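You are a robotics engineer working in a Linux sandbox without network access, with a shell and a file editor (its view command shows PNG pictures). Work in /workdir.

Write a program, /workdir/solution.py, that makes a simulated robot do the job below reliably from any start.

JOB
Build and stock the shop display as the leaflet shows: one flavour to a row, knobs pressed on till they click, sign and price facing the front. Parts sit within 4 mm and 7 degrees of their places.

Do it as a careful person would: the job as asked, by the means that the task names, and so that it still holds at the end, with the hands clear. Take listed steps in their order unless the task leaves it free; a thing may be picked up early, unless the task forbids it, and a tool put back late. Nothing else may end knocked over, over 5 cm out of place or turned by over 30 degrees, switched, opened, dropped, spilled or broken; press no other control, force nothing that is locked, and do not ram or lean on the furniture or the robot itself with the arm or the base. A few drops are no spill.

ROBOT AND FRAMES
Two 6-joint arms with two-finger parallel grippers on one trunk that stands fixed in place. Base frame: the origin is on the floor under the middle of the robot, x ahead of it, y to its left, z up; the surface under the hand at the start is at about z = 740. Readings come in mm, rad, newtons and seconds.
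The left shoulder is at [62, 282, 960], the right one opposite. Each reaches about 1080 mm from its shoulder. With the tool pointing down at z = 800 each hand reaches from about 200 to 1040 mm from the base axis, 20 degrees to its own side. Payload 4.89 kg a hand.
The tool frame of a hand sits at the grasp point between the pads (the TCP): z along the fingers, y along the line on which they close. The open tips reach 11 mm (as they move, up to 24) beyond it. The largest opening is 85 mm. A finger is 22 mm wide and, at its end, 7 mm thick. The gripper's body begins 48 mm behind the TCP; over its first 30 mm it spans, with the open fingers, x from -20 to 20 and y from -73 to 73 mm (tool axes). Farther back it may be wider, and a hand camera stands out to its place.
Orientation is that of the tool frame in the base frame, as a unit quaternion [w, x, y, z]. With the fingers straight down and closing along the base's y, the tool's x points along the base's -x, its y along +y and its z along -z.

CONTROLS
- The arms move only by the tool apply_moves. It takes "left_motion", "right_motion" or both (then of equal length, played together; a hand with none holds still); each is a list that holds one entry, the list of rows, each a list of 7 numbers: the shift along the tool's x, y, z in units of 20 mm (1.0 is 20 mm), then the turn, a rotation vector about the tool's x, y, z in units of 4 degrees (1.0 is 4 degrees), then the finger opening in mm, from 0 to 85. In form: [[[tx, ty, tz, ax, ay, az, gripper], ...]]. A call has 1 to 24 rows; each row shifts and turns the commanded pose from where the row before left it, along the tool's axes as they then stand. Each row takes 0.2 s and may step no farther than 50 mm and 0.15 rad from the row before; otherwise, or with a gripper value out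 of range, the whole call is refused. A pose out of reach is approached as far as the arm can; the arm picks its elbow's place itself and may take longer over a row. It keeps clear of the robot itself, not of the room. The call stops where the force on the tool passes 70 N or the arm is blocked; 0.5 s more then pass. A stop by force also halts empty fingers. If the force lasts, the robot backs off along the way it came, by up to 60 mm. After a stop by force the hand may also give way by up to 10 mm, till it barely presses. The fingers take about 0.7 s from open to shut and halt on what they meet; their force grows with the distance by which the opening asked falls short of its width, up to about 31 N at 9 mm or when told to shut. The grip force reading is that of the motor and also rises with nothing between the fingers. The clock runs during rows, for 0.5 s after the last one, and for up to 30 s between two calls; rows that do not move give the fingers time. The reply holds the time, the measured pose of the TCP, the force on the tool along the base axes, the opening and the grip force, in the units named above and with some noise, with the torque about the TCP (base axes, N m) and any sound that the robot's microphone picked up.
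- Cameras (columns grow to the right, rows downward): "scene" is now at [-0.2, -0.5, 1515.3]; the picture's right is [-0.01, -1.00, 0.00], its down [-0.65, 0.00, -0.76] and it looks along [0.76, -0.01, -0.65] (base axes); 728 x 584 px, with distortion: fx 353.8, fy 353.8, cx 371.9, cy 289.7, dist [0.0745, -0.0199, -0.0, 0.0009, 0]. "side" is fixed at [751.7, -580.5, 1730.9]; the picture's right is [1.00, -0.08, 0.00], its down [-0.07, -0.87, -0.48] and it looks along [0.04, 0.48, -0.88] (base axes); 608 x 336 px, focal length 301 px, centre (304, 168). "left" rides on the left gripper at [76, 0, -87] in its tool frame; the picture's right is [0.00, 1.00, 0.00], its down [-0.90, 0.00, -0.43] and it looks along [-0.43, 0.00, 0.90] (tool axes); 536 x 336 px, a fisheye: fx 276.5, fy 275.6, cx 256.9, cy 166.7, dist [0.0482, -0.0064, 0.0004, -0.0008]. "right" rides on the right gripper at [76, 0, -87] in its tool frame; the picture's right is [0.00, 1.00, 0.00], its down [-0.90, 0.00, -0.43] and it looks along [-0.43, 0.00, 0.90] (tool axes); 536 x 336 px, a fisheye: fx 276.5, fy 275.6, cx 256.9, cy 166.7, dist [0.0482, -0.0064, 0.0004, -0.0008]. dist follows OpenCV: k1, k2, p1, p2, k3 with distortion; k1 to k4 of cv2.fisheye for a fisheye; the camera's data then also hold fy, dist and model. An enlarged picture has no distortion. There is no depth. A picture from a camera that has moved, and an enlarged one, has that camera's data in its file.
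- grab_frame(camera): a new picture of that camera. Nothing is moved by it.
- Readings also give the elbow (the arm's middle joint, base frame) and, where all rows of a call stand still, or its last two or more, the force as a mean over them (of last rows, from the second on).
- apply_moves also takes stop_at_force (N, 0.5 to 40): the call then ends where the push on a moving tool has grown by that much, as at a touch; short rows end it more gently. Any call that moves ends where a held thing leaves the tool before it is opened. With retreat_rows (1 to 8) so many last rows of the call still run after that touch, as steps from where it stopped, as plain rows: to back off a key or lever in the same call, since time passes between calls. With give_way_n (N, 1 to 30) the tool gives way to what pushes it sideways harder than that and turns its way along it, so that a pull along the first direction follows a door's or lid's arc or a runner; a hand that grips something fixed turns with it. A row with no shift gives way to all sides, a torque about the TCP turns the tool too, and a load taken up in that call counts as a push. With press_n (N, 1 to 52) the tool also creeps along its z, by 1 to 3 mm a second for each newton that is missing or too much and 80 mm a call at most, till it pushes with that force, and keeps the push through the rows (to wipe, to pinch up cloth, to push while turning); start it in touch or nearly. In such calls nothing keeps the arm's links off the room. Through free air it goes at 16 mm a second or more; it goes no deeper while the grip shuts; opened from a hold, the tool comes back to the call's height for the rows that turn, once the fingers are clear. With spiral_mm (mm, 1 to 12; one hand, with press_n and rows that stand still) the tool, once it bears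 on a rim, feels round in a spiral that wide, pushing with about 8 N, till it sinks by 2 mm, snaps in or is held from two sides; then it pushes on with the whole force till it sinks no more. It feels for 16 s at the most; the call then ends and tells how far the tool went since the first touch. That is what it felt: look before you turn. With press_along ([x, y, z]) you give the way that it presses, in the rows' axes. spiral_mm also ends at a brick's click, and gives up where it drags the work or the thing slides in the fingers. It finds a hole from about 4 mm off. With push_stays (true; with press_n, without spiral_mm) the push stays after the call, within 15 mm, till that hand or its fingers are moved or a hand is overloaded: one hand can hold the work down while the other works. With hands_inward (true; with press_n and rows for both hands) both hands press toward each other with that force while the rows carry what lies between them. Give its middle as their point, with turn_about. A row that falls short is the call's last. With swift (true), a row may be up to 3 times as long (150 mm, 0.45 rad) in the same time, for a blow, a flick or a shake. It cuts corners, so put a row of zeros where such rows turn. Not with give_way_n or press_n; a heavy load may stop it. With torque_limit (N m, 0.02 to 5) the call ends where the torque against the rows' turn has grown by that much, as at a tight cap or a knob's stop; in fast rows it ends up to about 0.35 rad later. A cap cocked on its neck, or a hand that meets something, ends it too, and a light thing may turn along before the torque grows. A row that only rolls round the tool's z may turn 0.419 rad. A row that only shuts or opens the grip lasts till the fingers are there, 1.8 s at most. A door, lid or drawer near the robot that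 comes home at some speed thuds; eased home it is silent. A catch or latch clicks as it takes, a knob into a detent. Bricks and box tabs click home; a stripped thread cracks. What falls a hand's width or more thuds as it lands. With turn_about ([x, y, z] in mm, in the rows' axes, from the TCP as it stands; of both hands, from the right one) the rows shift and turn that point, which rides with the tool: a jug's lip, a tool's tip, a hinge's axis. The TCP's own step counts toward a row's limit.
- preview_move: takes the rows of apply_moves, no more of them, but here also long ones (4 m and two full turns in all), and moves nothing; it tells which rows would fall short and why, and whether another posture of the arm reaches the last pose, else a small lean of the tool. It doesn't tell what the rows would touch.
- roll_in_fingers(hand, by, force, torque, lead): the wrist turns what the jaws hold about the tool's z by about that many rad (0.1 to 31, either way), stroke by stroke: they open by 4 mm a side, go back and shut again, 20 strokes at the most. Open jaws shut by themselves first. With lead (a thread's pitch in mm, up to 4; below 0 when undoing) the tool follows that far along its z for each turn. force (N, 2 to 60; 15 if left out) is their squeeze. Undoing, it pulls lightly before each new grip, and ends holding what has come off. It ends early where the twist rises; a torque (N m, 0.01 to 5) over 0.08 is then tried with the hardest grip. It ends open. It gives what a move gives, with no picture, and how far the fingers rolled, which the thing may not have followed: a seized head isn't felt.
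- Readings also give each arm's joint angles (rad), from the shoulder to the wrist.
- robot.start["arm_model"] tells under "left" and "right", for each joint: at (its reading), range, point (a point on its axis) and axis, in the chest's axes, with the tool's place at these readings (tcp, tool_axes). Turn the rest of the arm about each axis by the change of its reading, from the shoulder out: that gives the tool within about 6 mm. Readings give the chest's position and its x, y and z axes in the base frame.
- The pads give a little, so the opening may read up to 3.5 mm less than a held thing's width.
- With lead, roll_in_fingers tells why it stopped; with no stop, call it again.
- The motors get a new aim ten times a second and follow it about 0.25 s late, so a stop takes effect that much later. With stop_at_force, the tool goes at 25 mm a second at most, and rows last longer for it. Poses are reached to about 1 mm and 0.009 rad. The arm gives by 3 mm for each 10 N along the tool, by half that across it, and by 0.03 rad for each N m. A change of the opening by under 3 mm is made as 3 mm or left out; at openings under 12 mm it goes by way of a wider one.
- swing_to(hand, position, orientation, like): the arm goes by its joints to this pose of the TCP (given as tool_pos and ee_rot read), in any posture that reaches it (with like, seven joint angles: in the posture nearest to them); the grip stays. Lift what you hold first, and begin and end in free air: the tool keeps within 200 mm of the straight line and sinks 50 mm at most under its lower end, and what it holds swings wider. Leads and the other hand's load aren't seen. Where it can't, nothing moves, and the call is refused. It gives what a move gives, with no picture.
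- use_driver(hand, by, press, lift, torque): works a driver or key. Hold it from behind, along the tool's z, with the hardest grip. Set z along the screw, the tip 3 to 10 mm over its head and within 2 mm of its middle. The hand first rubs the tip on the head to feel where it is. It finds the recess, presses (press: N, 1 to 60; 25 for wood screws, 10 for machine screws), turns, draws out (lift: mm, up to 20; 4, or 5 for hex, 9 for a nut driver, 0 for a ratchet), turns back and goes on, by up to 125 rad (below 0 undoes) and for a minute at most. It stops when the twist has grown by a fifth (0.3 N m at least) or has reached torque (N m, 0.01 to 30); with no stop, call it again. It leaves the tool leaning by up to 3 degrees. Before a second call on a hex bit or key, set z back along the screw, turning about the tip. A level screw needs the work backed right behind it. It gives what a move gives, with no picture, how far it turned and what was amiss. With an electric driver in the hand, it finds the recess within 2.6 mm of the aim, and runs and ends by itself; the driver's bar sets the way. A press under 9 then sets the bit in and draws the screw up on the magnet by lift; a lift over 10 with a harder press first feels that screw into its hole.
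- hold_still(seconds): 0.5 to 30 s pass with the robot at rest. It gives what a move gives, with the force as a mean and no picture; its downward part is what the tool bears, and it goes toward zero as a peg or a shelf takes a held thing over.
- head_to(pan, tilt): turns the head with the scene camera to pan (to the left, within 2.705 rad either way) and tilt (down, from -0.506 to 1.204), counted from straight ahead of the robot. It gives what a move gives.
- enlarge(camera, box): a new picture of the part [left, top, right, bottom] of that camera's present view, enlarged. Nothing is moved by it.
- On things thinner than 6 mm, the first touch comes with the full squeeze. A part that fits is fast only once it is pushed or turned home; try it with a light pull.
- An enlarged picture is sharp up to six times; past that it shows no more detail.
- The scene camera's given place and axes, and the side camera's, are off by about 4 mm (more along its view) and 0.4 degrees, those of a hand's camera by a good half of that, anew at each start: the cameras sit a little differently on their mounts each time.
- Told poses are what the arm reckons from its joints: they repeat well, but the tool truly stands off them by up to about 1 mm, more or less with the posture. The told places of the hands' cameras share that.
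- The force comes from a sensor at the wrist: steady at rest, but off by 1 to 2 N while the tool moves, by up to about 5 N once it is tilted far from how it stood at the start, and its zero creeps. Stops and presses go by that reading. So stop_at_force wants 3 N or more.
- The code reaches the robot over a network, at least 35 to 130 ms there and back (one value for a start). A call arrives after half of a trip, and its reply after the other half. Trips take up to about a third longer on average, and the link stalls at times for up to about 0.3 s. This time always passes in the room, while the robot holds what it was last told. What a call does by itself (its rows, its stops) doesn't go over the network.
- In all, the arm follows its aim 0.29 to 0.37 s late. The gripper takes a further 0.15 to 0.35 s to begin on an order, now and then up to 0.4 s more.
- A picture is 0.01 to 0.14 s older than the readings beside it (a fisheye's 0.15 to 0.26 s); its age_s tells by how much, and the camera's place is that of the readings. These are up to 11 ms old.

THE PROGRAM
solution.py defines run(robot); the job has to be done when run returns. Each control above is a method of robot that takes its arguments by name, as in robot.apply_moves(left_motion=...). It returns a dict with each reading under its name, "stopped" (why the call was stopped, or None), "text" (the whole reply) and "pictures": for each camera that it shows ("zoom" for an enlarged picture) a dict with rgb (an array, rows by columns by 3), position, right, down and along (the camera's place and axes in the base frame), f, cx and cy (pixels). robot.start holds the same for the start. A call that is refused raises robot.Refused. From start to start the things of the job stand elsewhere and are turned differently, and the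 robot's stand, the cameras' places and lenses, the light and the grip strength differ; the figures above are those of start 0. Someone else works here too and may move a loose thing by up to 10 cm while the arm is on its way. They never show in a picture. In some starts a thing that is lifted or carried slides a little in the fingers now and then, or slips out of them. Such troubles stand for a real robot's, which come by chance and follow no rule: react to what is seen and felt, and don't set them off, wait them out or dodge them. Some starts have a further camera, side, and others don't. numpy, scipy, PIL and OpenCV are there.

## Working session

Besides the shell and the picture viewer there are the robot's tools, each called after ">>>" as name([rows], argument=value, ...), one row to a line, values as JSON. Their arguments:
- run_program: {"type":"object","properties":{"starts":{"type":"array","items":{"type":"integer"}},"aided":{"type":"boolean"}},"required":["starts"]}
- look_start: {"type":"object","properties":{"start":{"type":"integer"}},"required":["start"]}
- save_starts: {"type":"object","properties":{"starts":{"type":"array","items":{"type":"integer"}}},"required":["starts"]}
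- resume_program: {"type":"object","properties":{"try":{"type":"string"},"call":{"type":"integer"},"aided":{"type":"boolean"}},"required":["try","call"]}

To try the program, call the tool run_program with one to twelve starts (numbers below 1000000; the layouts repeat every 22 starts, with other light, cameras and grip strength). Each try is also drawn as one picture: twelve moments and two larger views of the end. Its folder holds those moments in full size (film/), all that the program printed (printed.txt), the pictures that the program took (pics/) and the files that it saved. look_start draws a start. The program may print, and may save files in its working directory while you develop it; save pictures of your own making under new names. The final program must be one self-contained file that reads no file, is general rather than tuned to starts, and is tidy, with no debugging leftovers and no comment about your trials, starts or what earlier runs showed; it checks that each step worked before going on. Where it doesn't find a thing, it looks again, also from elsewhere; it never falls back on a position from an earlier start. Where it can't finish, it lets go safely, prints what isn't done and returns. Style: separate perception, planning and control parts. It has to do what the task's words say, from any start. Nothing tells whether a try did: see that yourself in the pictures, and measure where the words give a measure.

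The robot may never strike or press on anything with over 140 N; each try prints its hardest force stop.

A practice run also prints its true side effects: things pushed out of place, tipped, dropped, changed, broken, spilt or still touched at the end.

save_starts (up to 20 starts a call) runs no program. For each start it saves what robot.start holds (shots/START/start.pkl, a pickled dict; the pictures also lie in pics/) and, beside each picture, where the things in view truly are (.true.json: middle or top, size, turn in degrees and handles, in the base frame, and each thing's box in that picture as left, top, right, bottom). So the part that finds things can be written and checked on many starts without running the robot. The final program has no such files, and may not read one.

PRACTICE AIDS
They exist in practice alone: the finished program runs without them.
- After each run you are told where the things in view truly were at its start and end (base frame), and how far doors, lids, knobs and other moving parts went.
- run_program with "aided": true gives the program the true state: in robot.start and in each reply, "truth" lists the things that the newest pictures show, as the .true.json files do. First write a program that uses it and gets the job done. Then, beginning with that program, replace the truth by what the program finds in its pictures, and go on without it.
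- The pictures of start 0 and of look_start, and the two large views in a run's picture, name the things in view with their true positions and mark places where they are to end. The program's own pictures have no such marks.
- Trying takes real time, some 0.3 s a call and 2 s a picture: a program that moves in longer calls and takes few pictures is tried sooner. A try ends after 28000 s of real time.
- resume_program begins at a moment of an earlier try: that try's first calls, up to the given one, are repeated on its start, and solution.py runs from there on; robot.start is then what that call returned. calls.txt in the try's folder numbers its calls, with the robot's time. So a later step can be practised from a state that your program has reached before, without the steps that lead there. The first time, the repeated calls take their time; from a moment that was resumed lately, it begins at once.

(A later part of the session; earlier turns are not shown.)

View /workdir/pics/m.png

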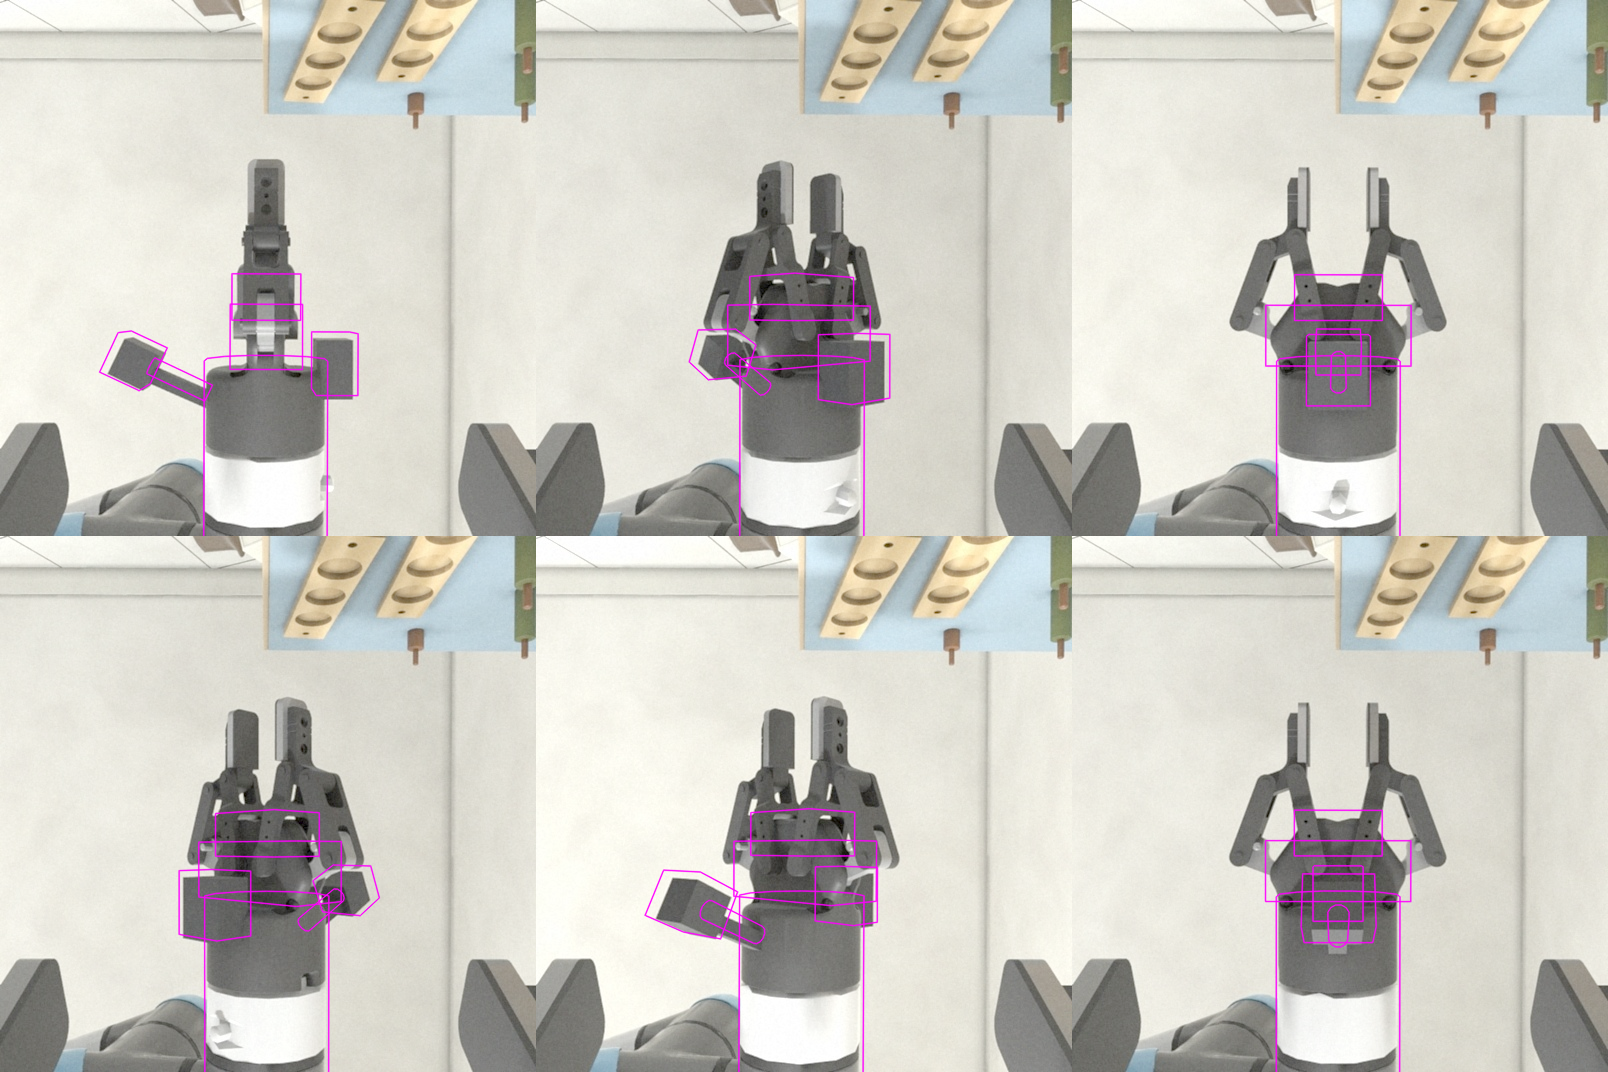

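```bash
cd /workdir && wc -l src/*.py && cat src/a_geometry.py src/b_kit.py
```

```text
   207 src/a_geometry.py
   176 src/b_kit.py
   117 src/c_robot.py
   469 src/d_perception.py
   293 src/d_world.py
   390 src/e_planning.py
   123 src/f_control.py
   404 src/g_job.py
    31 src/z_debug.py
  2210 total
"""Build and stock the shop display shown on the leaflet.

The file has five parts: geometry, models of the kit and the robot, perception,
planning and control.  Lengths are in mm and angles in rad; poses are 4 x 4 matrices.
"""
import itertools
from dataclasses import dataclass, field
from functools import cached_property, lru_cache

import cv2
import numpy as np
from scipy.spatial.transform import Rotation

# ======================================================================================
# Geometry
# ======================================================================================

DEG = np.pi / 180
EX, EY, EZ = np.eye(3)


def make_pose(position=(0, 0, 0), rotation=None):
    pose = np.eye(4)
    pose[:3, 3] = position
    if rotation is not None:
        pose[:3, :3] = rotation
    return pose


def shift(x=0.0, y=0.0, z=0.0):
    return make_pose((x, y, z))


def turn(rotvec, about=(0, 0, 0)):
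    rotation = Rotation.from_rotvec(rotvec).as_matrix()
    return make_pose(about - rotation @ about, rotation)


def flat_pose(x, y, z, yaw):
    return shift(x, y, z) @ turn(EZ * yaw)


def inverse(pose):
    return np.linalg.inv(pose)


def transform(pose, points):
    """Points moved by one pose, or by each pose of a stack."""
    points = np.asarray(points, float)
    offset = pose[..., None, :3, 3] if pose.ndim > 2 else pose[:3, 3]
    return points @ np.swapaxes(pose[..., :3, :3], -1, -2) + offset


def rotvec_of(pose):
    return Rotation.from_matrix(pose[..., :3, :3]).as_rotvec()


def yaw_of(pose):
    return np.arctan2(pose[..., 1, 0], pose[..., 0, 0])


def wrap(angle, period=2 * np.pi):
    return (angle + period / 2) % period - period / 2


def length(vectors):
    return np.linalg.norm(vectors, axis=-1)


def unit(vectors):
    return vectors / np.maximum(length(vectors)[..., None], 1e-9)


def dot(a, b):
    return np.sum(a * b, axis=-1)


def angle_between(a, b):
    return np.arctan2(length(np.cross(a, b)), dot(a, b))


def swing(a, b):
    """Rotation vector of the shortest turn from direction a to direction b."""
    return unit(np.cross(a, b)) * angle_between(a, b)


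def spread(half, step):
    """Evenly spaced values from -half to half, no farther apart than step."""
    count = int(np.ceil(2 * half / step - 1e-6)) + 1
    return np.linspace(-half, half, count) if count > 1 else np.zeros(1)


def lattice(*axes):
    return np.stack(np.meshgrid(*axes, indexing="ij"), -1).reshape(-1, len(axes))


def ring(count):
    angles = (np.arange(count) + 0.5) * 2 * np.pi / count
    return np.stack([np.cos(angles), np.sin(angles), np.zeros(count)], -1)


@dataclass
class Solid:
    """A box, or a cylinder along its own z."""
    pose: np.ndarray
    half: np.ndarray
    round: bool = False
    colours: tuple = ()
    fillets: tuple = (0.0, 0.0)

    def moved(self, pose):
        return Solid(pose @ self.pose, self.half, self.round, self.colours, self.fillets)

    def corners(self):
        if self.round:
            local = np.vstack([ring(12) + EZ, ring(12) - EZ])
        else:
            local = lattice(*[(-1, 1)] * 3)
        return transform(self.pose, local * self.half)

    def distance(self, points):
        gap = np.abs(transform(inverse(self.pose), points))
        if self.round:
            gap = np.stack([length(gap[:, :2]), gap[:, 2]], -1) - self.half[1:]
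        else:
            gap = gap - self.half
        return length(np.maximum(gap, 0)) + np.minimum(gap.max(-1), 0)

    def hides(self, eye, points, grow=0.0):
        """Whether the solid, grown by a margin, lies between the eye and each point."""
        back = inverse(self.pose)
        start = transform(back, eye)
        ray = transform(back, points) - start
        ray = np.where(np.abs(ray) < 1e-9, 1e-9, ray)
        half = self.half + grow
        low, high = (-half - start) / ray, (half - start) / ray
        enter, leave = np.minimum(low, high), np.maximum(low, high)
        if self.round:
            a, b = dot(ray[:, :2], ray[:, :2]), ray[:, :2] @ start[:2]
            square = b * b - a * (start[:2] @ start[:2] - half[0] ** 2)
            root = np.sqrt(np.maximum(square, 0))
            enter[:, 0], leave[:, 0] = (-b - root) / a, (-b + root) / a
        enter, leave = enter.max(-1), leave.min(-1)
        return (enter < leave) & (enter < 1) & (enter > 0)

    def spheres(self):
        """Rows of centre and radius that fill the solid, its corners included."""
        radius = self.half.min()
        step = max(1.7 * radius, 6.0)
        centres = lattice(*[spread(half - radius, step) for half in self.half])
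        if self.round:
            centres = centres[length(centres[:, :2]) <= self.half[0] - radius + 1e-6]
        corners = self.corners()
        return np.vstack([np.c_[transform(self.pose, centres), np.full(len(centres), radius)],
                          np.c_[corners, np.zeros(len(corners))]])


def box(xs, ys, zs, *colours, fillet=0.0):
    spans = np.array([xs, ys, zs], float)
    return Solid(make_pose(spans.mean(1)), np.abs(spans[:, 1] - spans[:, 0]) / 2, False, colours,
                 (fillet, fillet))


def cylinder(x, y, zs, diameter, *colours, fillets=(0.0, 0.0)):
    half = np.array([diameter, diameter, zs[1] - zs[0]]) / 2
    return Solid(shift(x, y, np.mean(zs)), half, True, colours, fillets)


def bar(start, end, width, depth=None):
    """A cylinder from start to end or, given a depth, a box."""
    start, end = np.asarray(start, float), np.asarray(end, float)
    along = end - start
    pose = make_pose((start + end) / 2) @ turn(swing(EZ, along * np.sign(along[2] or 1)))
    return Solid(pose, np.array([width, depth or width, length(along)]) / 2, depth is None)


def hidden(solids, eye, points, grow=0.0):
    """Whether any of the solids lies between the eye and each point."""
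    result = np.zeros(len(points), bool)
    rays = unit(points - eye)
    for solid in solids:
        middle = solid.pose[:3, 3] - eye
        reach = length(solid.half + grow)
        near = np.flatnonzero((middle @ middle - (rays @ middle) ** 2 < reach ** 2) & ~result)
        if len(near):
            result[near] = solid.hides(eye, points[near], grow)
    return result


def clearance(solids, centres, radii, limit=30.0):
    """Least gap, up to limit, between the solids and each set of spheres in a stack."""
    count, size = centres.shape[:2]
    points, radii = centres.reshape(-1, 3), np.tile(radii, count)
    gaps = np.full(len(points), limit)
    bounds = [(corners.min(0) - 1, corners.max(0) + 1) for corners in (s.corners() for s in solids)]
    top = max((high[2] for _, high in bounds), default=-np.inf)
    low_ones = np.flatnonzero(points[:, 2] - radii < top + limit)
    points, radii = points[low_ones], radii[low_ones]
    x, y, z = points.T
    reach = radii + limit
    for solid, (low, high) in zip(solids, bounds):
        near = np.flatnonzero((y + reach > low[1]) & (y - reach < high[1]) & (x + reach > low[0])
                              & (x - reach < high[0]) & (z - reach < high[2]))
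        if len(near):
            found = solid.distance(points[near]) - radii[near]
            gaps[low_ones[near]] = np.minimum(gaps[low_ones[near]], found)
    return gaps.reshape(count, size).min(1)


# ======================================================================================
# Model of the kit.  Each part has its origin in the middle of its underside,
# x along its length and its front toward -y.
# ======================================================================================

TABLE = 740.0
PEG_X, MIDDLE_ROW, BACK_ROW, BASE_ROW, SLOT_ROW = 118.0, 15.0, 81.0, -51.0, -97.0
POCKET_XS, POCKET_DEPTH = (-68.0, 0.0, 68.0), 8.0
BASE_HEIGHT, SHELF_HEIGHT = 20.0, 12.0
SHORT_HEIGHT, TALL_HEIGHT, PEG_LENGTH, PIN_LENGTH = 26.0, 60.0, 13.0, 23.0


@dataclass(eq=False)
class Kind:
    """Shape and colours of a part.  It looks the same after a turn by period; 0 means round."""
    name: str
    solids: list
    period: float = 0.0
    hollows: tuple = ()
    labels: tuple = ()

    @cached_property
    def corners(self):
        return np.vstack([solid.corners() for solid in self.solids])

    @cached_property
    def spheres(self):
        return np.vstack([solid.spheres() for solid in self.solids])

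    @cached_property
    def middle(self):
        return (self.corners.min(0) + self.corners.max(0)) / 2

    @cached_property
    def size(self):
        return np.ptp(self.corners, axis=0)


def pockets(y, top):
    return [cylinder(x, y, (top - POCKET_DEPTH, top), 48.6, "wood") for x in POCKET_XS]


def post(name, height, colour):
    return Kind(name, [cylinder(0, 0, (0, height), 24, colour, fillets=(0.5, 0.5)),
                       cylinder(0, 0, (height, height + PIN_LENGTH), 8, "brown", fillets=(0, 1.5))])


def tub(name, colour):
    return Kind(name, [cylinder(0, 0, (42, 52), 52, colour, fillets=(0, 1.5)),
                       cylinder(0, 0, (0, 42), 47)],
                labels=[cylinder(0, 0, (52, 52.1), 43, colour, "white"),
                        cylinder(0, 0, (52, 52.2), 28, "white", "print")])


BASE = Kind("base",
            [box((-135, 135), (-112, 112), (0, BASE_HEIGHT), "wood")]
            + [cylinder(x, y, (BASE_HEIGHT, BASE_HEIGHT + PEG_LENGTH), 8, "brown", fillets=(0, 1.5))
               for x in (-PEG_X, PEG_X) for y in (MIDDLE_ROW, BACK_ROW)], 2 * np.pi,
            hollows=pockets(BASE_ROW, BASE_HEIGHT)
            + [box((-40.8, 40.8), (SLOT_ROW - 7.8, SLOT_ROW + 7.8),
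                   (BASE_HEIGHT - POCKET_DEPTH, BASE_HEIGHT), "wood")])
SHELF = Kind("shelf", [box((-135, 135), (-29, 29), (0, SHELF_HEIGHT), "wood")], np.pi,
             hollows=pockets(0, SHELF_HEIGHT)
             + [cylinder(x, 0, (0, SHELF_HEIGHT), 9.6, "wood") for x in (-PEG_X, PEG_X)])
SHORT_POST = post("short post", SHORT_HEIGHT, "brown")
TALL_POST = post("tall post", TALL_HEIGHT, "green")
KNOB = Kind("knob", [cylinder(0, 0, (0, 20), 22, "orange", fillets=(0.3, 5))])
SIGN = Kind("header sign",
            [box((-130, 130), (-6, 6), (68, 114), "green")]
            + [cylinder(x, 0, (0, 17), 28, "green", fillets=(0.5, 1)) for x in (-PEG_X, PEG_X)]
            + [cylinder(x, 0, (17, 68), 10, "green") for x in (-PEG_X, PEG_X)], 2 * np.pi,
            labels=[box((-130, 130), (-6.1, -6), (68, 114), "white", "print", "brown", "black")])
PRICE = Kind("price block", [box((-40, 40), (-7, 7), (0, 32), "blue")], 2 * np.pi,
             labels=[box((-40, 40), (-7.1, -7), (0, 32), "white", "red", "brown", "wood", "black")])
TUBS = YELLOW_TUB, RED_TUB, BROWN_TUB = [tub(colour + " tub", colour) for colour in ("yellow", "red", "brown")]
LEAFLET = Kind("leaflet",
               [box((-212, 212), (0, 3), (0, 304), "white", "wood", "print").moved(shift(y=-95) @ turn(EX * -30.5 * DEG)),
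                box((-212, 212), (-3, 0), (0, 262)).moved(shift(y=97) @ turn(EX * 8 * DEG))], 2 * np.pi)

KIT = {BASE: 1, SHELF: 2, LEAFLET: 1, SIGN: 1, YELLOW_TUB: 3, RED_TUB: 3, BROWN_TUB: 3, PRICE: 1,
       TALL_POST: 2, SHORT_POST: 2, KNOB: 2}


@dataclass(eq=False)
class Thing:
    kind: Kind
    pose: np.ndarray

    def solids(self):
        return [solid.moved(self.pose) for solid in self.kind.solids]

    def middle(self):
        return transform(self.pose, self.kind.middle)


def solids_of(things):
    return [solid for thing in things for solid in thing.solids()]


@dataclass(eq=False)
class Place:
    """Where a part belongs, in the base's frame, how deep it goes in and what carries it."""
    name: str
    kind: Kind
    pose: np.ndarray
    depth: float
    supports: tuple = ()
    thing: Thing = None


def leaflet_steps():
    """The places in the display, grouped by the leaflet's steps from the second on."""
    sides = (("left", -PEG_X), ("right", PEG_X))
    middle, top = BASE_HEIGHT + SHORT_HEIGHT, BASE_HEIGHT + TALL_HEIGHT
    stub = PIN_LENGTH - SHELF_HEIGHT

    def posts(kind, y):
        return [Place(f"{side} {kind.name}", kind, shift(x, y, BASE_HEIGHT), PEG_LENGTH) for side, x in sides]

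    def row(kind, y, level, *supports):
        return [Place(f"{side} {kind.name}", kind, shift(x, y, level - POCKET_DEPTH), POCKET_DEPTH, supports)
                for side, x in zip(("left", "middle", "right"), POCKET_XS)][::-1]

    tall, short = posts(TALL_POST, BACK_ROW), posts(SHORT_POST, MIDDLE_ROW)
    middle_shelf = Place("middle shelf", SHELF, shift(0, MIDDLE_ROW, middle), PIN_LENGTH, tuple(short))
    top_shelf = Place("top shelf", SHELF, shift(0, BACK_ROW, top), PIN_LENGTH, tuple(tall))
    knobs = [Place(f"{side} knob", KNOB, shift(x, MIDDLE_ROW, middle + SHELF_HEIGHT), stub, (under,))
             for (side, x), under in zip(sides, short)]
    return [tall + short,
            [middle_shelf, top_shelf],
            knobs,
            row(YELLOW_TUB, BACK_ROW, top + SHELF_HEIGHT, top_shelf),
            row(RED_TUB, MIDDLE_ROW, middle + SHELF_HEIGHT, middle_shelf),
            row(BROWN_TUB, BASE_ROW, BASE_HEIGHT),
            [Place("price block", PRICE, shift(0, SLOT_ROW, BASE_HEIGHT - POCKET_DEPTH), POCKET_DEPTH),
             Place("header sign", SIGN, shift(0, BACK_ROW, top + SHELF_HEIGHT), stub, tuple(tall))]]


def equivalents(kind, pose, count=36):
    """The poses in which a kind looks the same as in the given one."""
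    angles = np.arange(0, 2 * np.pi - 1e-6, kind.period or 2 * np.pi / count)
    return pose @ resting(np.c_[np.zeros((len(angles), 2)), angles], shift(z=-TABLE))


def resting(spots, rest):
    """Poses on the table from rows of x, y and yaw, for a thing that rests in the given way."""
    poses = np.tile(np.eye(4), (len(spots), 1, 1))
    poses[:, :2, 3], poses[:, 2, 3] = spots[:, :2], TABLE
    poses[:, 0, 0] = poses[:, 1, 1] = np.cos(spots[:, 2])
    poses[:, 1, 0] = np.sin(spots[:, 2])
    poses[:, 0, 1] = -poses[:, 1, 0]
    return poses @ rest


@lru_cache(maxsize=None)
def rests_of(kind):
    """The ways in which a part can rest on the table, with its middle over the origin; upright first."""
    angles = (0, 90, 180) if kind is not PRICE else (0, 90, -90, 180)
    if kind in (BASE, LEAFLET, SHELF, SIGN):
        angles = (0,)
    rests = []
    for angle in angles:
        pose = turn(EX * angle * DEG) @ shift(*-kind.middle)
        rests.append(shift(z=-transform(pose, kind.corners)[:, 2].min()) @ pose if angle else np.eye(4))
    return rests


def misfit(kind, pose, goal):
    """How far a part is from a pose: its middle in mm, and its turn in rad."""
    error = inverse(goal) @ pose
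    turned = angle_between(error[:3, 2], EZ)
    if kind.period:
        turned = np.hypot(turned, wrap(yaw_of(error), kind.period))
    return length(transform(error, kind.middle) - kind.middle), turned
```

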